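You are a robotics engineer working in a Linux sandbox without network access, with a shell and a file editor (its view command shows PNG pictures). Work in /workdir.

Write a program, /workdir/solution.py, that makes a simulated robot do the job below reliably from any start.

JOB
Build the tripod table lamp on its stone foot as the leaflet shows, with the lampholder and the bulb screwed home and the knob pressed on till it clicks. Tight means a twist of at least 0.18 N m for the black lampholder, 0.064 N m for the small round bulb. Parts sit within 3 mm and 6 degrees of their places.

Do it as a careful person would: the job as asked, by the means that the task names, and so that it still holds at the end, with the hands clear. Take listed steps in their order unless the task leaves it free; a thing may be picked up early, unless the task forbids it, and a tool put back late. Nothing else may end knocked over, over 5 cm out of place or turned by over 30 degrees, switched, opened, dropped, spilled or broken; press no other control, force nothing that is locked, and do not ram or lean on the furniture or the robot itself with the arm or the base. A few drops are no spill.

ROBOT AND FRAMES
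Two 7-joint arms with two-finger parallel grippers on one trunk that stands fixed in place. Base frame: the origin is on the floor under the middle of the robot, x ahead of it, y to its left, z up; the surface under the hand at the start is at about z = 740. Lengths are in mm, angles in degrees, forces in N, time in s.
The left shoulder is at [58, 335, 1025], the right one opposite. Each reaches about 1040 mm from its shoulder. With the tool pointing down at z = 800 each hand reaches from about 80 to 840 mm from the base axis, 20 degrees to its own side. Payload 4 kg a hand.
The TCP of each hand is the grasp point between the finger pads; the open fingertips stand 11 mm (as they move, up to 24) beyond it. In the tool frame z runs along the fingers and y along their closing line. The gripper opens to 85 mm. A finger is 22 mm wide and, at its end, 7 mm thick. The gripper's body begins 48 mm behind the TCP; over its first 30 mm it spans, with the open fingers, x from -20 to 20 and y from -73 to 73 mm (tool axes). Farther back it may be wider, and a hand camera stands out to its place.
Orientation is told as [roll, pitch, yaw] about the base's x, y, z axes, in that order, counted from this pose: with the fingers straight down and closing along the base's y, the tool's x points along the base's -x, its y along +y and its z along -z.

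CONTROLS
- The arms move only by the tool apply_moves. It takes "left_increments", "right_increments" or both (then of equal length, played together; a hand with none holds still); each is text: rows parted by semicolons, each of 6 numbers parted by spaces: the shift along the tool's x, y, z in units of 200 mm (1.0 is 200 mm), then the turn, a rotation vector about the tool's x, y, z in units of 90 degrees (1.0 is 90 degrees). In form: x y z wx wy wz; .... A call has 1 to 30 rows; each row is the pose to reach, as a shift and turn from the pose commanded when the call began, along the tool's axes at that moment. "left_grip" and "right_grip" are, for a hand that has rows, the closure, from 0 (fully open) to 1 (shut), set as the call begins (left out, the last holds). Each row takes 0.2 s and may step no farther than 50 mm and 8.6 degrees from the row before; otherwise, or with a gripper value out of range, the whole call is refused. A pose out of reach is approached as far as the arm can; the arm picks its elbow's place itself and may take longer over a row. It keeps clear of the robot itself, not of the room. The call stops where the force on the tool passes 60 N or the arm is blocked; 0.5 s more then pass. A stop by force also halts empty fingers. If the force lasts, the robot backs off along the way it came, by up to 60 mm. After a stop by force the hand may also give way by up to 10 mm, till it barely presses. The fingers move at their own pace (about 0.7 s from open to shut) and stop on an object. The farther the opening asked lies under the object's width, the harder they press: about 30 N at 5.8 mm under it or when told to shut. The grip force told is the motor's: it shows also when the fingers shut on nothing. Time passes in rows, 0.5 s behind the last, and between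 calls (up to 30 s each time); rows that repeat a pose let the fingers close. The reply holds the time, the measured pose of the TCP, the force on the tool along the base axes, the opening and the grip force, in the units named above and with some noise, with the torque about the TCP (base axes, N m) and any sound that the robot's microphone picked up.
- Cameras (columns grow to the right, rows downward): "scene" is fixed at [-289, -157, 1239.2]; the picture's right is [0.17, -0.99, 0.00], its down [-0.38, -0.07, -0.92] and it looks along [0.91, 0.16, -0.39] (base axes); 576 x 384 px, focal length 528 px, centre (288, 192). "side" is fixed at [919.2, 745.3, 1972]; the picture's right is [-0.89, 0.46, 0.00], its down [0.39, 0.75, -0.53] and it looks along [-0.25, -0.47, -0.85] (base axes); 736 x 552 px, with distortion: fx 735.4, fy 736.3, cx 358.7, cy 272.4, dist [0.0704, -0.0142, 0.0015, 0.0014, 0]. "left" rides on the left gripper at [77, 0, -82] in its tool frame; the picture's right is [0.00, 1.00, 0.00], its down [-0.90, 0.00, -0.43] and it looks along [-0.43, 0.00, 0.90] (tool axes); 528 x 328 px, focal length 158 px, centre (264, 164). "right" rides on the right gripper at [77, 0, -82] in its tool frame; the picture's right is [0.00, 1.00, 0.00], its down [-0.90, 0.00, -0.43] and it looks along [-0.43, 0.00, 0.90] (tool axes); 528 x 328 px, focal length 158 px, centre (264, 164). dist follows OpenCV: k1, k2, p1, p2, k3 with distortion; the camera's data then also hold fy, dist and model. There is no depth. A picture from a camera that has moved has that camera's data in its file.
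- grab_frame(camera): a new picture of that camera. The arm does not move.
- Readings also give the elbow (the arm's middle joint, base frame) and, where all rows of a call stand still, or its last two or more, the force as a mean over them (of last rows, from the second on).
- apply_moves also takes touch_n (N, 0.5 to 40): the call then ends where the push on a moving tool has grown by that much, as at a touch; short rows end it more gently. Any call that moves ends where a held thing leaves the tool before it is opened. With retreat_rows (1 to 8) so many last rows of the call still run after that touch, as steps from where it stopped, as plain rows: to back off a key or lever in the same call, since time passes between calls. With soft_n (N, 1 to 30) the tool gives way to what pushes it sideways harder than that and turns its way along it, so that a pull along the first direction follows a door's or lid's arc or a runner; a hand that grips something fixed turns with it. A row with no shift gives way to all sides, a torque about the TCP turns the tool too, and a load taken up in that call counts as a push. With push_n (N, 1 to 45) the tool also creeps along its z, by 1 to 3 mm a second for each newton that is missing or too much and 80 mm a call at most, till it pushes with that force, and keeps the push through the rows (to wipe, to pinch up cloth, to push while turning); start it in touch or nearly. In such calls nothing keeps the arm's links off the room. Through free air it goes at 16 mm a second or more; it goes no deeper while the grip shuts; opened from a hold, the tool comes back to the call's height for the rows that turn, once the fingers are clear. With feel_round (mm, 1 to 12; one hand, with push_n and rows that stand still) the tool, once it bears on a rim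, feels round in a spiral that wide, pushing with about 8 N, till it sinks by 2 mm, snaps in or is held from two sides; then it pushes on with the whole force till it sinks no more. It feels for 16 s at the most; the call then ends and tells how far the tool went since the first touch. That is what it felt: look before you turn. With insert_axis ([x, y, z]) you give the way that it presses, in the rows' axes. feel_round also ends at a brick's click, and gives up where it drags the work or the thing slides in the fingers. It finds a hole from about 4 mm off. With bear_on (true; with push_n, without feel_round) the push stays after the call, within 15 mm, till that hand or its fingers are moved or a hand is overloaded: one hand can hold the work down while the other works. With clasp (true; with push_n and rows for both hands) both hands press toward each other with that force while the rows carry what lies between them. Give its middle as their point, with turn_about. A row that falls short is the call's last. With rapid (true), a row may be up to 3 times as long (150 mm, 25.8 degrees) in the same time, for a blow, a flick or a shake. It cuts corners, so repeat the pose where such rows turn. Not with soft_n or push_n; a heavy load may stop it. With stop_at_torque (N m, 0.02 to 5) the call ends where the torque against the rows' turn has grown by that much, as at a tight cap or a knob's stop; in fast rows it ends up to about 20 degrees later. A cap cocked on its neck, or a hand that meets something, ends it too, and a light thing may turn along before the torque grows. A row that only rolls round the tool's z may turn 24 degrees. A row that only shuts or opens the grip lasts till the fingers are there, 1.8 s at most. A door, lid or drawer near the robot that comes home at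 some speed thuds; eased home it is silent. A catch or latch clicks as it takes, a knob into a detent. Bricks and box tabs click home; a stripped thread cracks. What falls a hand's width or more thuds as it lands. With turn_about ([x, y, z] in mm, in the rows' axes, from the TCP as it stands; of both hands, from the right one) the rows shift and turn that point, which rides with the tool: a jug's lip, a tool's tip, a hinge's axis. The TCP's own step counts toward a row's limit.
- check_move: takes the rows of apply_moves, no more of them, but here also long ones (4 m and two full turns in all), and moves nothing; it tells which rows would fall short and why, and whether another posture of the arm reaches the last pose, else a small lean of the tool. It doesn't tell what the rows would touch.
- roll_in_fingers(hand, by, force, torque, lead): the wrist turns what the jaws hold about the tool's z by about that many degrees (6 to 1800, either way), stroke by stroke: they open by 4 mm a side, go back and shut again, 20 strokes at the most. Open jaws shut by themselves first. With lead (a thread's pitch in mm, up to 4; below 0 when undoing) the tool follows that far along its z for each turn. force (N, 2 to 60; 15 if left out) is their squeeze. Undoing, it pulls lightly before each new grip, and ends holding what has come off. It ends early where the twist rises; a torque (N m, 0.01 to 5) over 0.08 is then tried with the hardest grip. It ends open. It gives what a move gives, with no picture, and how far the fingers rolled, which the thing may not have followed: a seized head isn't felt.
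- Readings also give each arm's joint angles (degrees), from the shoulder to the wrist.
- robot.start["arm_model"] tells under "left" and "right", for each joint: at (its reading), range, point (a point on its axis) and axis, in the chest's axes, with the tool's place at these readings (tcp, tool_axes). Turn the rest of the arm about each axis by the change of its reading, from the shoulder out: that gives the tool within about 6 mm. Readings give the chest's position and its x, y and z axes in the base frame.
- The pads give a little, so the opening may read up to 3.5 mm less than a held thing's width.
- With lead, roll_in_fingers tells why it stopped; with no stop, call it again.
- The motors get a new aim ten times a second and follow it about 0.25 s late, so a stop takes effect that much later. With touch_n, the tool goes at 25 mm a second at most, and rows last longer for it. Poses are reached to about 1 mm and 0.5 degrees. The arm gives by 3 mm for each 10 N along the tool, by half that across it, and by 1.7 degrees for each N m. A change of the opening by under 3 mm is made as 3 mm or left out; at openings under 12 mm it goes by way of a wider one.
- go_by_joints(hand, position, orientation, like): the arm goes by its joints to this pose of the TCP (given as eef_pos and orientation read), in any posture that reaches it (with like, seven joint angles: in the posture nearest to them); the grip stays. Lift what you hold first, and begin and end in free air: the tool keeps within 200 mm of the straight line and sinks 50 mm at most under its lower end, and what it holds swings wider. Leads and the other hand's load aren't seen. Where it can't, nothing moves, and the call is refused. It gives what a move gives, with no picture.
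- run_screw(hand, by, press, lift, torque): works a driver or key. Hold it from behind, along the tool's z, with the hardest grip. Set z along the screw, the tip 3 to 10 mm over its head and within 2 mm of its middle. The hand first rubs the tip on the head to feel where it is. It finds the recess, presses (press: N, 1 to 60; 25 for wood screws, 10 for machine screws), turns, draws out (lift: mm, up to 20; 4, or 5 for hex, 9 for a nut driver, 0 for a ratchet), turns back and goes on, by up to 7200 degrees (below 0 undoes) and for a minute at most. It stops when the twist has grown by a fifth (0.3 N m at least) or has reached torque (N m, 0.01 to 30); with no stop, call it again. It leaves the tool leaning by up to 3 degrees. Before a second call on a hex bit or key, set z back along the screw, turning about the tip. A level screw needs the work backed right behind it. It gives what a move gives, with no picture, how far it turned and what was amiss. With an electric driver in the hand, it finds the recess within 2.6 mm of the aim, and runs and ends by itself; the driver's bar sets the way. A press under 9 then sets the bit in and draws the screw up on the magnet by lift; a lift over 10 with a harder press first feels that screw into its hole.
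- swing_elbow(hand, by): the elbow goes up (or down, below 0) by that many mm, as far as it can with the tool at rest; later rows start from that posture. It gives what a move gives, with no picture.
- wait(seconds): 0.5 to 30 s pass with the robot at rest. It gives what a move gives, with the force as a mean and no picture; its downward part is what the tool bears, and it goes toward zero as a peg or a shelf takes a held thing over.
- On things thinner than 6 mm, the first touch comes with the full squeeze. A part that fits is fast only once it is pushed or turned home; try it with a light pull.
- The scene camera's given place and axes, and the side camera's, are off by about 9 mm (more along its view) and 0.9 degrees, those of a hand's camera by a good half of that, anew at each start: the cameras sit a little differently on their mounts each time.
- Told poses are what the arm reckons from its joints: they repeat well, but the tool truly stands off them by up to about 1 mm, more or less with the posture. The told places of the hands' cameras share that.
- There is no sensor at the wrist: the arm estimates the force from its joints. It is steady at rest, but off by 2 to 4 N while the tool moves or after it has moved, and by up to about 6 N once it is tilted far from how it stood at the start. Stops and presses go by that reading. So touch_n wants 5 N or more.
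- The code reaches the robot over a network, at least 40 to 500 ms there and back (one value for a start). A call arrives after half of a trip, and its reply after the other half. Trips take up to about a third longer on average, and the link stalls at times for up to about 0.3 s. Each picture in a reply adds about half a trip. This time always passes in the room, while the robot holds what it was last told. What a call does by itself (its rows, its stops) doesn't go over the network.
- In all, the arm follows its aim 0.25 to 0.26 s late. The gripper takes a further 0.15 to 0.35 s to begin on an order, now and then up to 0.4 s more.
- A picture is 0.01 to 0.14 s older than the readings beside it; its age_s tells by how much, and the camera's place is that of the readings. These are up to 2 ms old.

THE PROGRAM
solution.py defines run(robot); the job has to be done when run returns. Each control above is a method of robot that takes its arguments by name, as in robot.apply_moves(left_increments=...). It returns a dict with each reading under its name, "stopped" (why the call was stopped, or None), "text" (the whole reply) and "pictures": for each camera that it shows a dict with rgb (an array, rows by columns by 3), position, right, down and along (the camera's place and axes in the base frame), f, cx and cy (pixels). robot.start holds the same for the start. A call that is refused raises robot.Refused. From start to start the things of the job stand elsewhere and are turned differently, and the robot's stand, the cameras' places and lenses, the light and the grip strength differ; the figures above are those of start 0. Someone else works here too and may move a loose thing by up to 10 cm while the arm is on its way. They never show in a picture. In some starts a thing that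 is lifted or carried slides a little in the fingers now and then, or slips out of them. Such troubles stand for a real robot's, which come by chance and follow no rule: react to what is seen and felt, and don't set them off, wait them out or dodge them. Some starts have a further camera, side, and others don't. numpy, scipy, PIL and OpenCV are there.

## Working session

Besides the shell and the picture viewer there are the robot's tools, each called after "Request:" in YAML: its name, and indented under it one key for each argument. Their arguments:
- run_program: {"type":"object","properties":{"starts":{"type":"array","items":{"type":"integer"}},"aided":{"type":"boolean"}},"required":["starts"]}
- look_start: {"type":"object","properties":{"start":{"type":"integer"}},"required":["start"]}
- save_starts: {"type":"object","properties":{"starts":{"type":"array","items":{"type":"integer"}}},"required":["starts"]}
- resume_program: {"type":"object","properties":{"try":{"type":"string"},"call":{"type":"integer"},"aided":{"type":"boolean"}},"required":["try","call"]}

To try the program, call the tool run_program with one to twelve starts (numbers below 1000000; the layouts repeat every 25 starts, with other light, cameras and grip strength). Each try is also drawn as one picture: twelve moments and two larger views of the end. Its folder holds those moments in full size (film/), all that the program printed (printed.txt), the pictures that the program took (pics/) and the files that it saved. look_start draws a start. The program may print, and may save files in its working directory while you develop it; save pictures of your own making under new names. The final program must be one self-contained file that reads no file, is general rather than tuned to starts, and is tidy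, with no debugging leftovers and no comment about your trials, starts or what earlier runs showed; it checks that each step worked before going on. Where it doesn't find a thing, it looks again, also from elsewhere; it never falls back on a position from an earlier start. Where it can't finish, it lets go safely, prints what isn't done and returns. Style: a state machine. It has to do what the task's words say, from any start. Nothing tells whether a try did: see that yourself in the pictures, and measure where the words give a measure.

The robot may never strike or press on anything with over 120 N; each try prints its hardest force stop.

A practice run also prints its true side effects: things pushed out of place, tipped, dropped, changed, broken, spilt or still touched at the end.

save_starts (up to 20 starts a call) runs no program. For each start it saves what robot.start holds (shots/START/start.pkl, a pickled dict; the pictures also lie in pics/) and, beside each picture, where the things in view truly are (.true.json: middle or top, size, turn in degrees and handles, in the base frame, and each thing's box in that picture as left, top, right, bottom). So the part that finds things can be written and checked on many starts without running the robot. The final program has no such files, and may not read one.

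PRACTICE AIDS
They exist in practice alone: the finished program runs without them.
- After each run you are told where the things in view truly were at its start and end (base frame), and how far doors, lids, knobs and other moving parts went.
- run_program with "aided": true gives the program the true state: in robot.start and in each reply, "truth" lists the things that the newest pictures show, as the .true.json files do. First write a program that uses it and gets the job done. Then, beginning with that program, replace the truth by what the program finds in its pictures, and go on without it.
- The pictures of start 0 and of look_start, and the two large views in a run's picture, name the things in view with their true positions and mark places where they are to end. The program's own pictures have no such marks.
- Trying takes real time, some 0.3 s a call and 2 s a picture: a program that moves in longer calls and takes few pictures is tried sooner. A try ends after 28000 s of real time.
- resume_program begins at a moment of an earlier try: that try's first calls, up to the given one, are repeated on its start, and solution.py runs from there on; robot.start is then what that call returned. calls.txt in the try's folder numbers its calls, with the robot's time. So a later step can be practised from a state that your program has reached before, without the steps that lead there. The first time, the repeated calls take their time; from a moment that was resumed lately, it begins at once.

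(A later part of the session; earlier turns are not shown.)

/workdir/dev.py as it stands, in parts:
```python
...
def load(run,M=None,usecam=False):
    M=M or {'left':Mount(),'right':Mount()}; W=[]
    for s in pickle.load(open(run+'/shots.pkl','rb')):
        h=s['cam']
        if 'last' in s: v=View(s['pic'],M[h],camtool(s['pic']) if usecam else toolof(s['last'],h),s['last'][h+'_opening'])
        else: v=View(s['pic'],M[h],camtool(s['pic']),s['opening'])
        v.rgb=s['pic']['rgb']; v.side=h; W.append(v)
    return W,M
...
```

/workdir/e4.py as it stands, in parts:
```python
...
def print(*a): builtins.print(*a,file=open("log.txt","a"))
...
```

View /workdir/tmp/rec0.png

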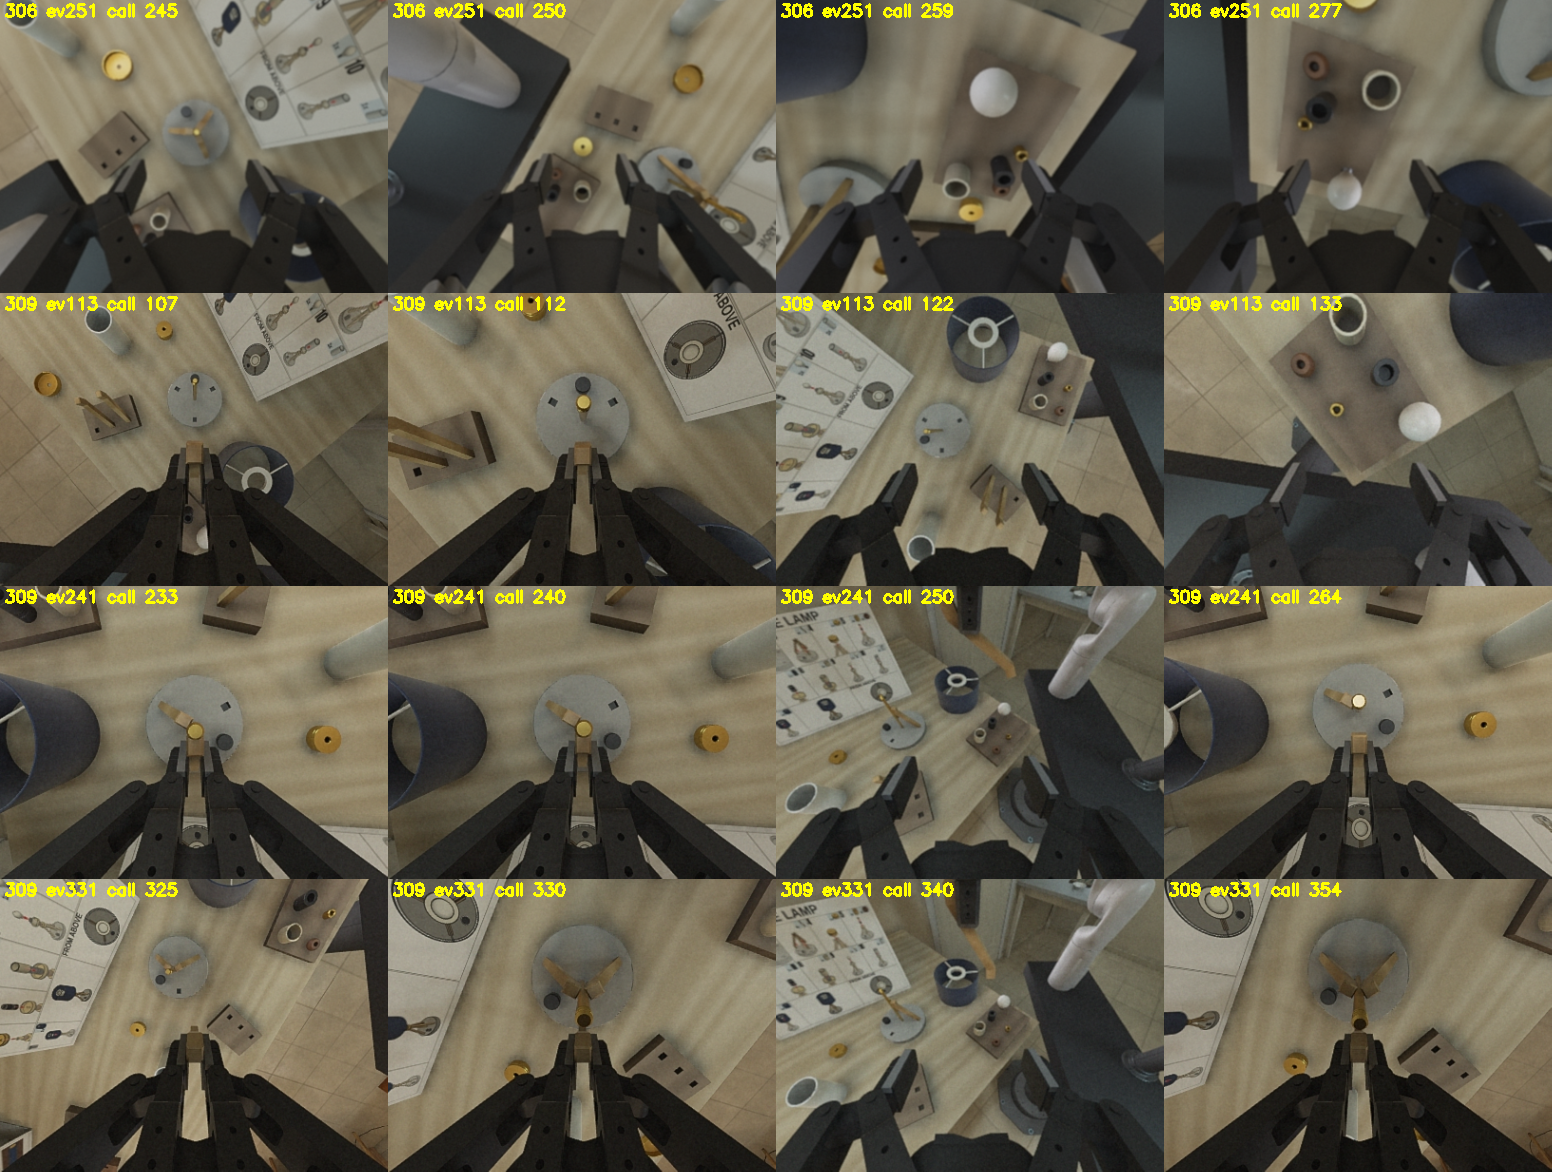

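View /workdir/tmp/rec1.png

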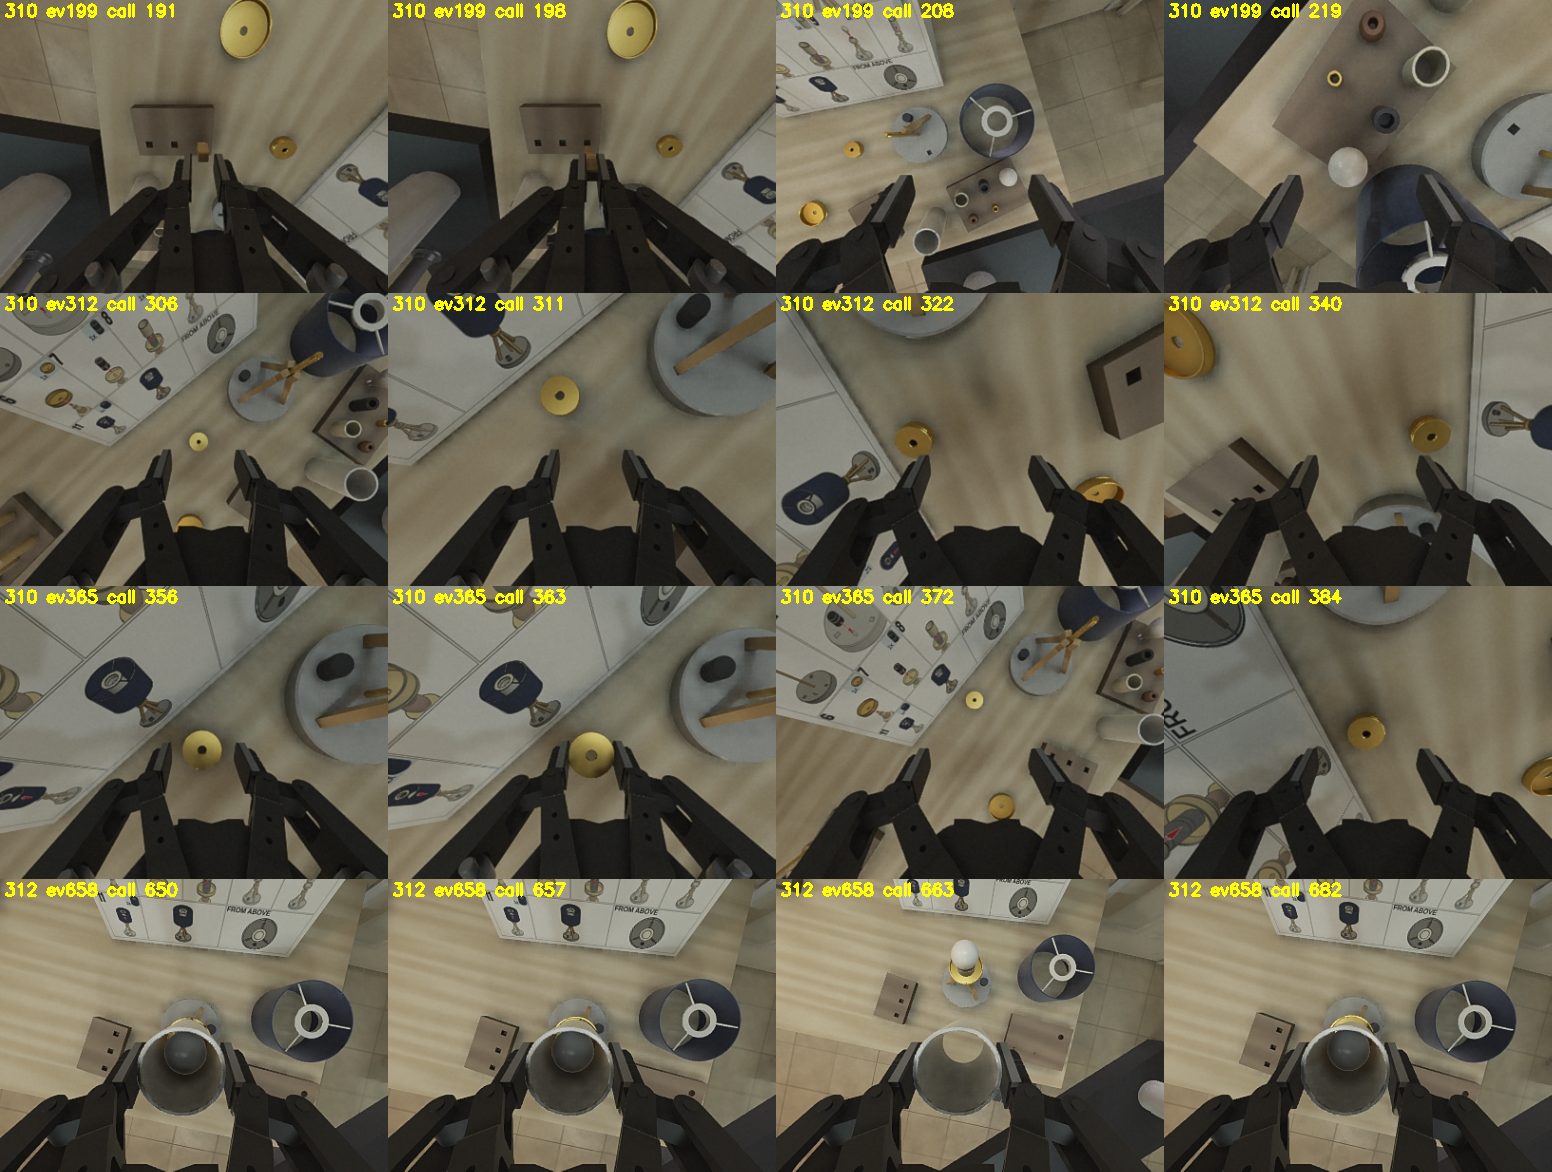

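View /workdir/tmp/rec2.png

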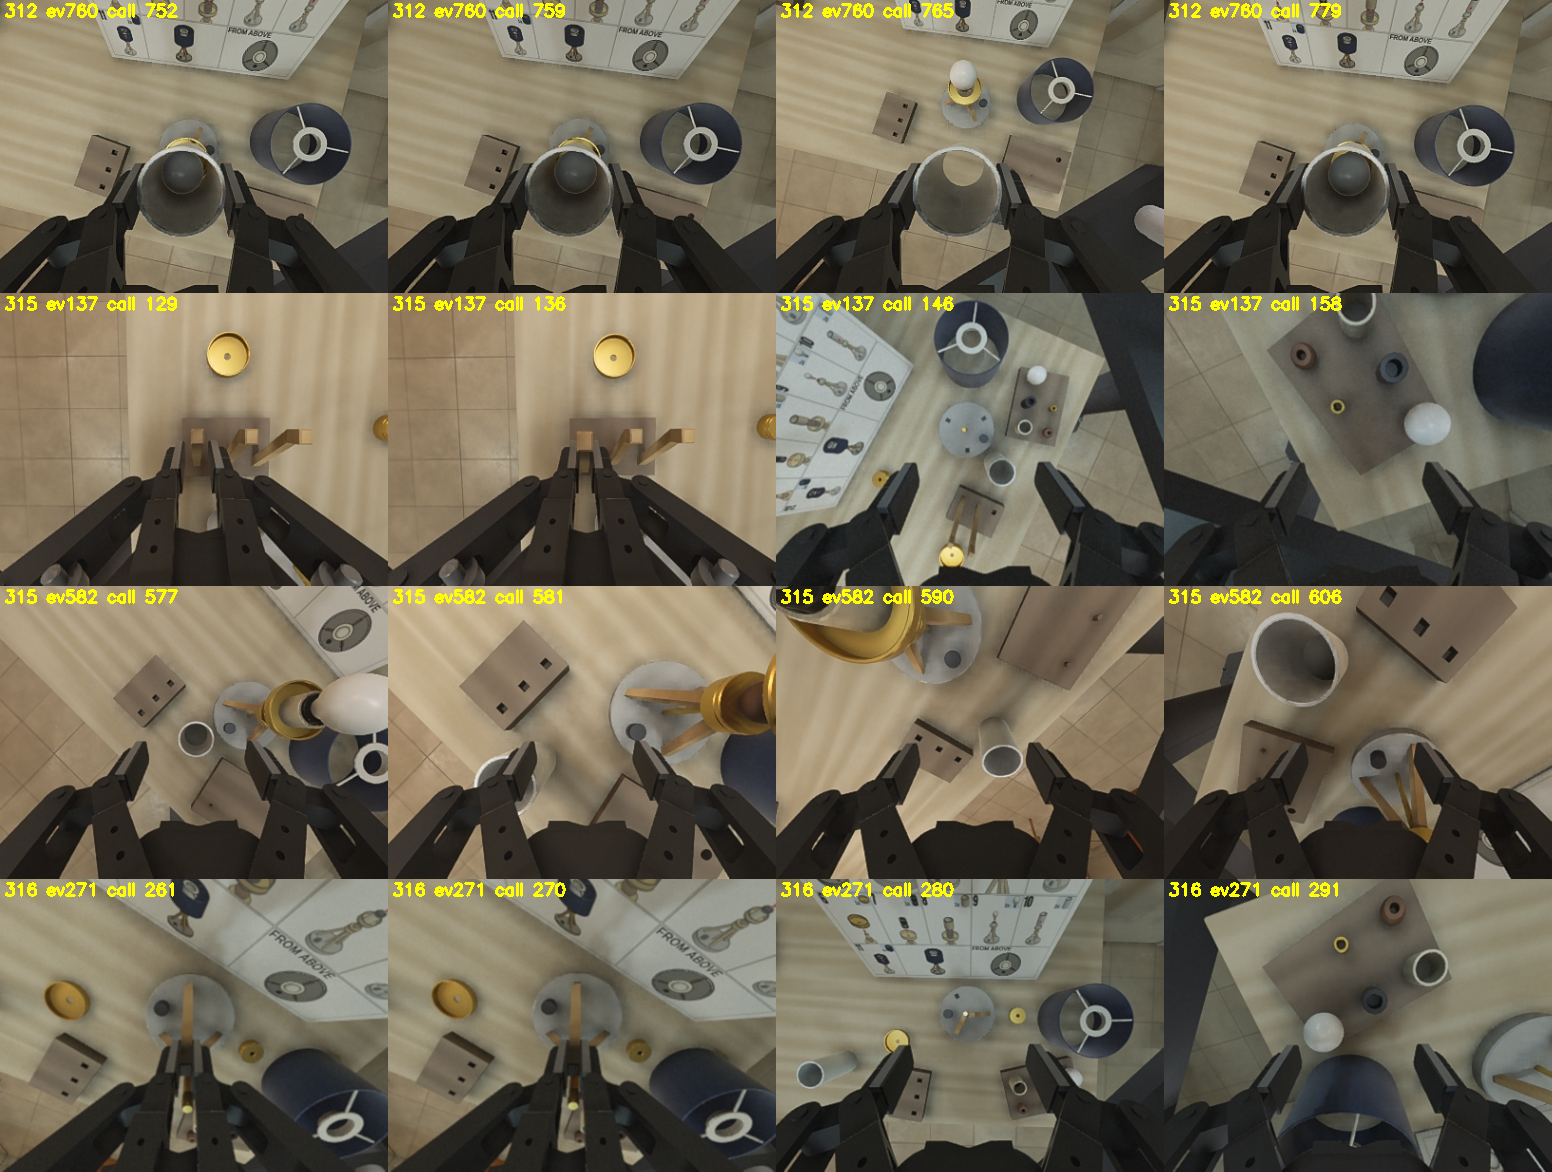

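View /workdir/tmp/rec3.png

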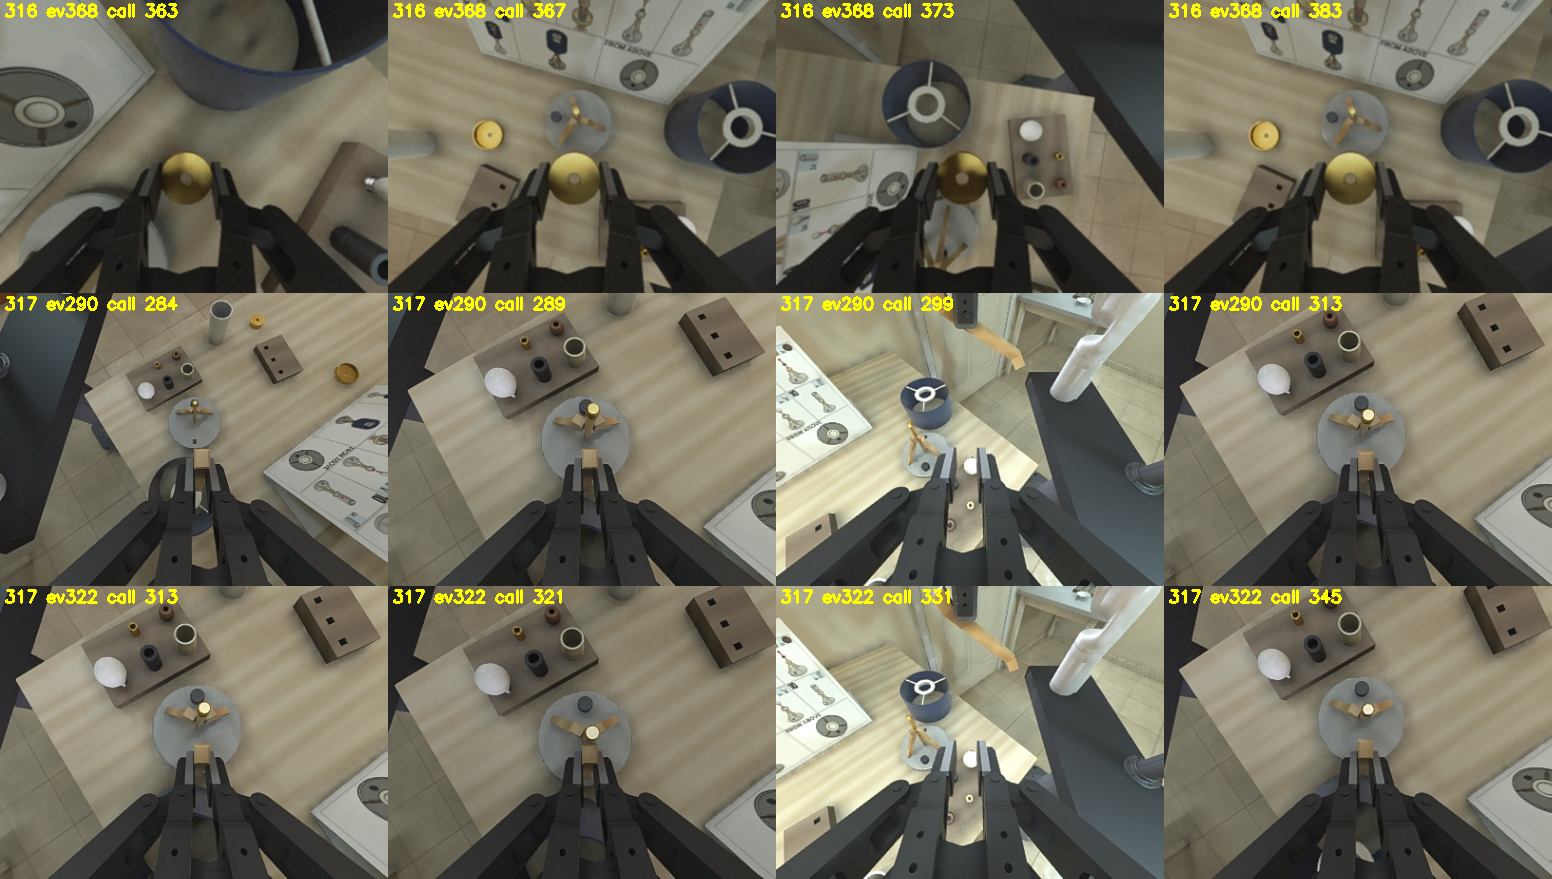

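```bash
cd /workdir; python3 - <<'E'
import glob,json,os,numpy as np
np.set_printoptions(precision=1,suppress=True)
d='runs/050_start312'
C=[l.split() for l in open(d+'/calls.txt') if l[0].isdigit()]
grabs=[int(c[0]) for c in C if c[3]=='grab_frame']
pics=[p for p in sorted(glob.glob(d+'/pics/*.json')) if not os.path.basename(p).startswith('000') and 'true' not in p]
for g,p in zip(grabs,pics):
    if 560<g<830:
        j=json.load(open(p)); r,dn,al=[np.array(j[k]) for k in('right','down','along')]
        x=-0.9026*dn-0.4305*al; z=-0.4305*dn+0.9026*al
        tcp=np.array(j['position'])-77*x+81.5*z
        print(g,os.path.basename(p)[:-5],'tcp',tcp,'az %.0f tilt %.1f'%(np.degrees(np.arctan2(r[1],r[0]))+90,np.degrees(np.arctan2(x[2],-z[2]))))
E
```

```text
573 628_right tcp [ 642.3  -40.7 1021.4] az 23 tilt -1.2
581 636_left tcp [814.2 221.2 953.7] az -15 tilt 24.6
585 641_left tcp [814.3 221.1 853.1] az -15 tilt 24.6
592 648_left tcp [815.3 222.2 857.8] az -15 tilt 24.6
596 652_left tcp [ 538.1   26.1 1087.1] az -33 tilt 24.4
599 655_left tcp [ 637.3  -40.2 1085.3] az -33 tilt 24.4
607 663_left tcp [ 638.1  -39.8 1009.1] az -33 tilt 24.3
615 671_left tcp [ 637.4  -39.3 1009.2] az -33 tilt 24.5
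622 678_left tcp [ 639.2  -40.6 1008.9] az -33 tilt 24.3
629 685_left tcp [ 637.6  -40.3 1009.3] az -33 tilt 24.6
636 693_left tcp [ 637.7  -39.  1008.9] az -33 tilt 24.7
643 700_left tcp [ 637.3  -40.9 1008.9] az -33 tilt 24.7
650 707_left tcp [ 638.  -40. 1009.] az -33 tilt 24.7
657 714_left tcp [ 636.1  -39.6 1009.1] az -33 tilt 24.7
663 720_left tcp [ 538.2   25.6 1086.4] az -33 tilt 24.4
666 723_left tcp [ 637.3  -39.8 1085.5] az -33 tilt 24.4
674 731_left tcp [ 637.1  -40.  1009.6] az -32 tilt 24.3
682 740_left tcp [ 635.4  -39.  1009.2] az -31 tilt 24.2
689 747_left tcp [ 638.4  -40.6 1009.3] az -31 tilt 24.2
696 754_left tcp [ 636.   -40.8 1008.7] az -31 tilt 24.4
703 761_left tcp [ 636.7  -38.9 1009.2] az -31 tilt 24.4
710 768_left tcp [ 635.8  -40.5 1009.1] az -32 tilt 24.5
717 775_left tcp [ 637.   -39.2 1009.2] az -32 tilt 24.5
724 782_left tcp [ 634.9  -39.5 1009. ] az -32 tilt 24.5
731 789_left tcp [ 635.3  -38.9 1009.1] az -32 tilt 24.5
738 797_left tcp [ 638.1  -40.9 1009.3] az -32 tilt 24.5
745 804_left tcp [ 638.4  -40.2 1008.9] az -32 tilt 24.6
752 811_left tcp [ 635.7  -41.6 1009. ] az -32 tilt 24.5
759 818_left tcp [ 637.4  -37.3 1008.9] az -32 tilt 24.6
765 824_left tcp [ 534.2   22.7 1086.7] az -32 tilt 24.5
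768 827_left tcp [ 637.1  -41.  1084.4] az -33 tilt 24.4
771 830_left tcp [ 636.4  -39.7 1086. ] az -33 tilt 26.7
779 838_left tcp [ 637.4  -39.7 1010.3] az -33 tilt 26.7
786 845_left tcp [ 635.5  -38.7 1008.8] az -33 tilt 26.7
793 852_left tcp [ 637.9  -39.3 1009. ] az -33 tilt 26.4
800 860_left tcp [ 635.8  -39.9 1009.2] az -33 tilt 26.6
807 867_left tcp [ 637.1  -38.9 1009.3] az -33 tilt 26.7
814 874_left tcp [ 636.5  -39.9 1009.3] az -33 tilt 26.4
824 884_left tcp [ 637.5  -38.5 1020.6] az -32 tilt 26.7
```

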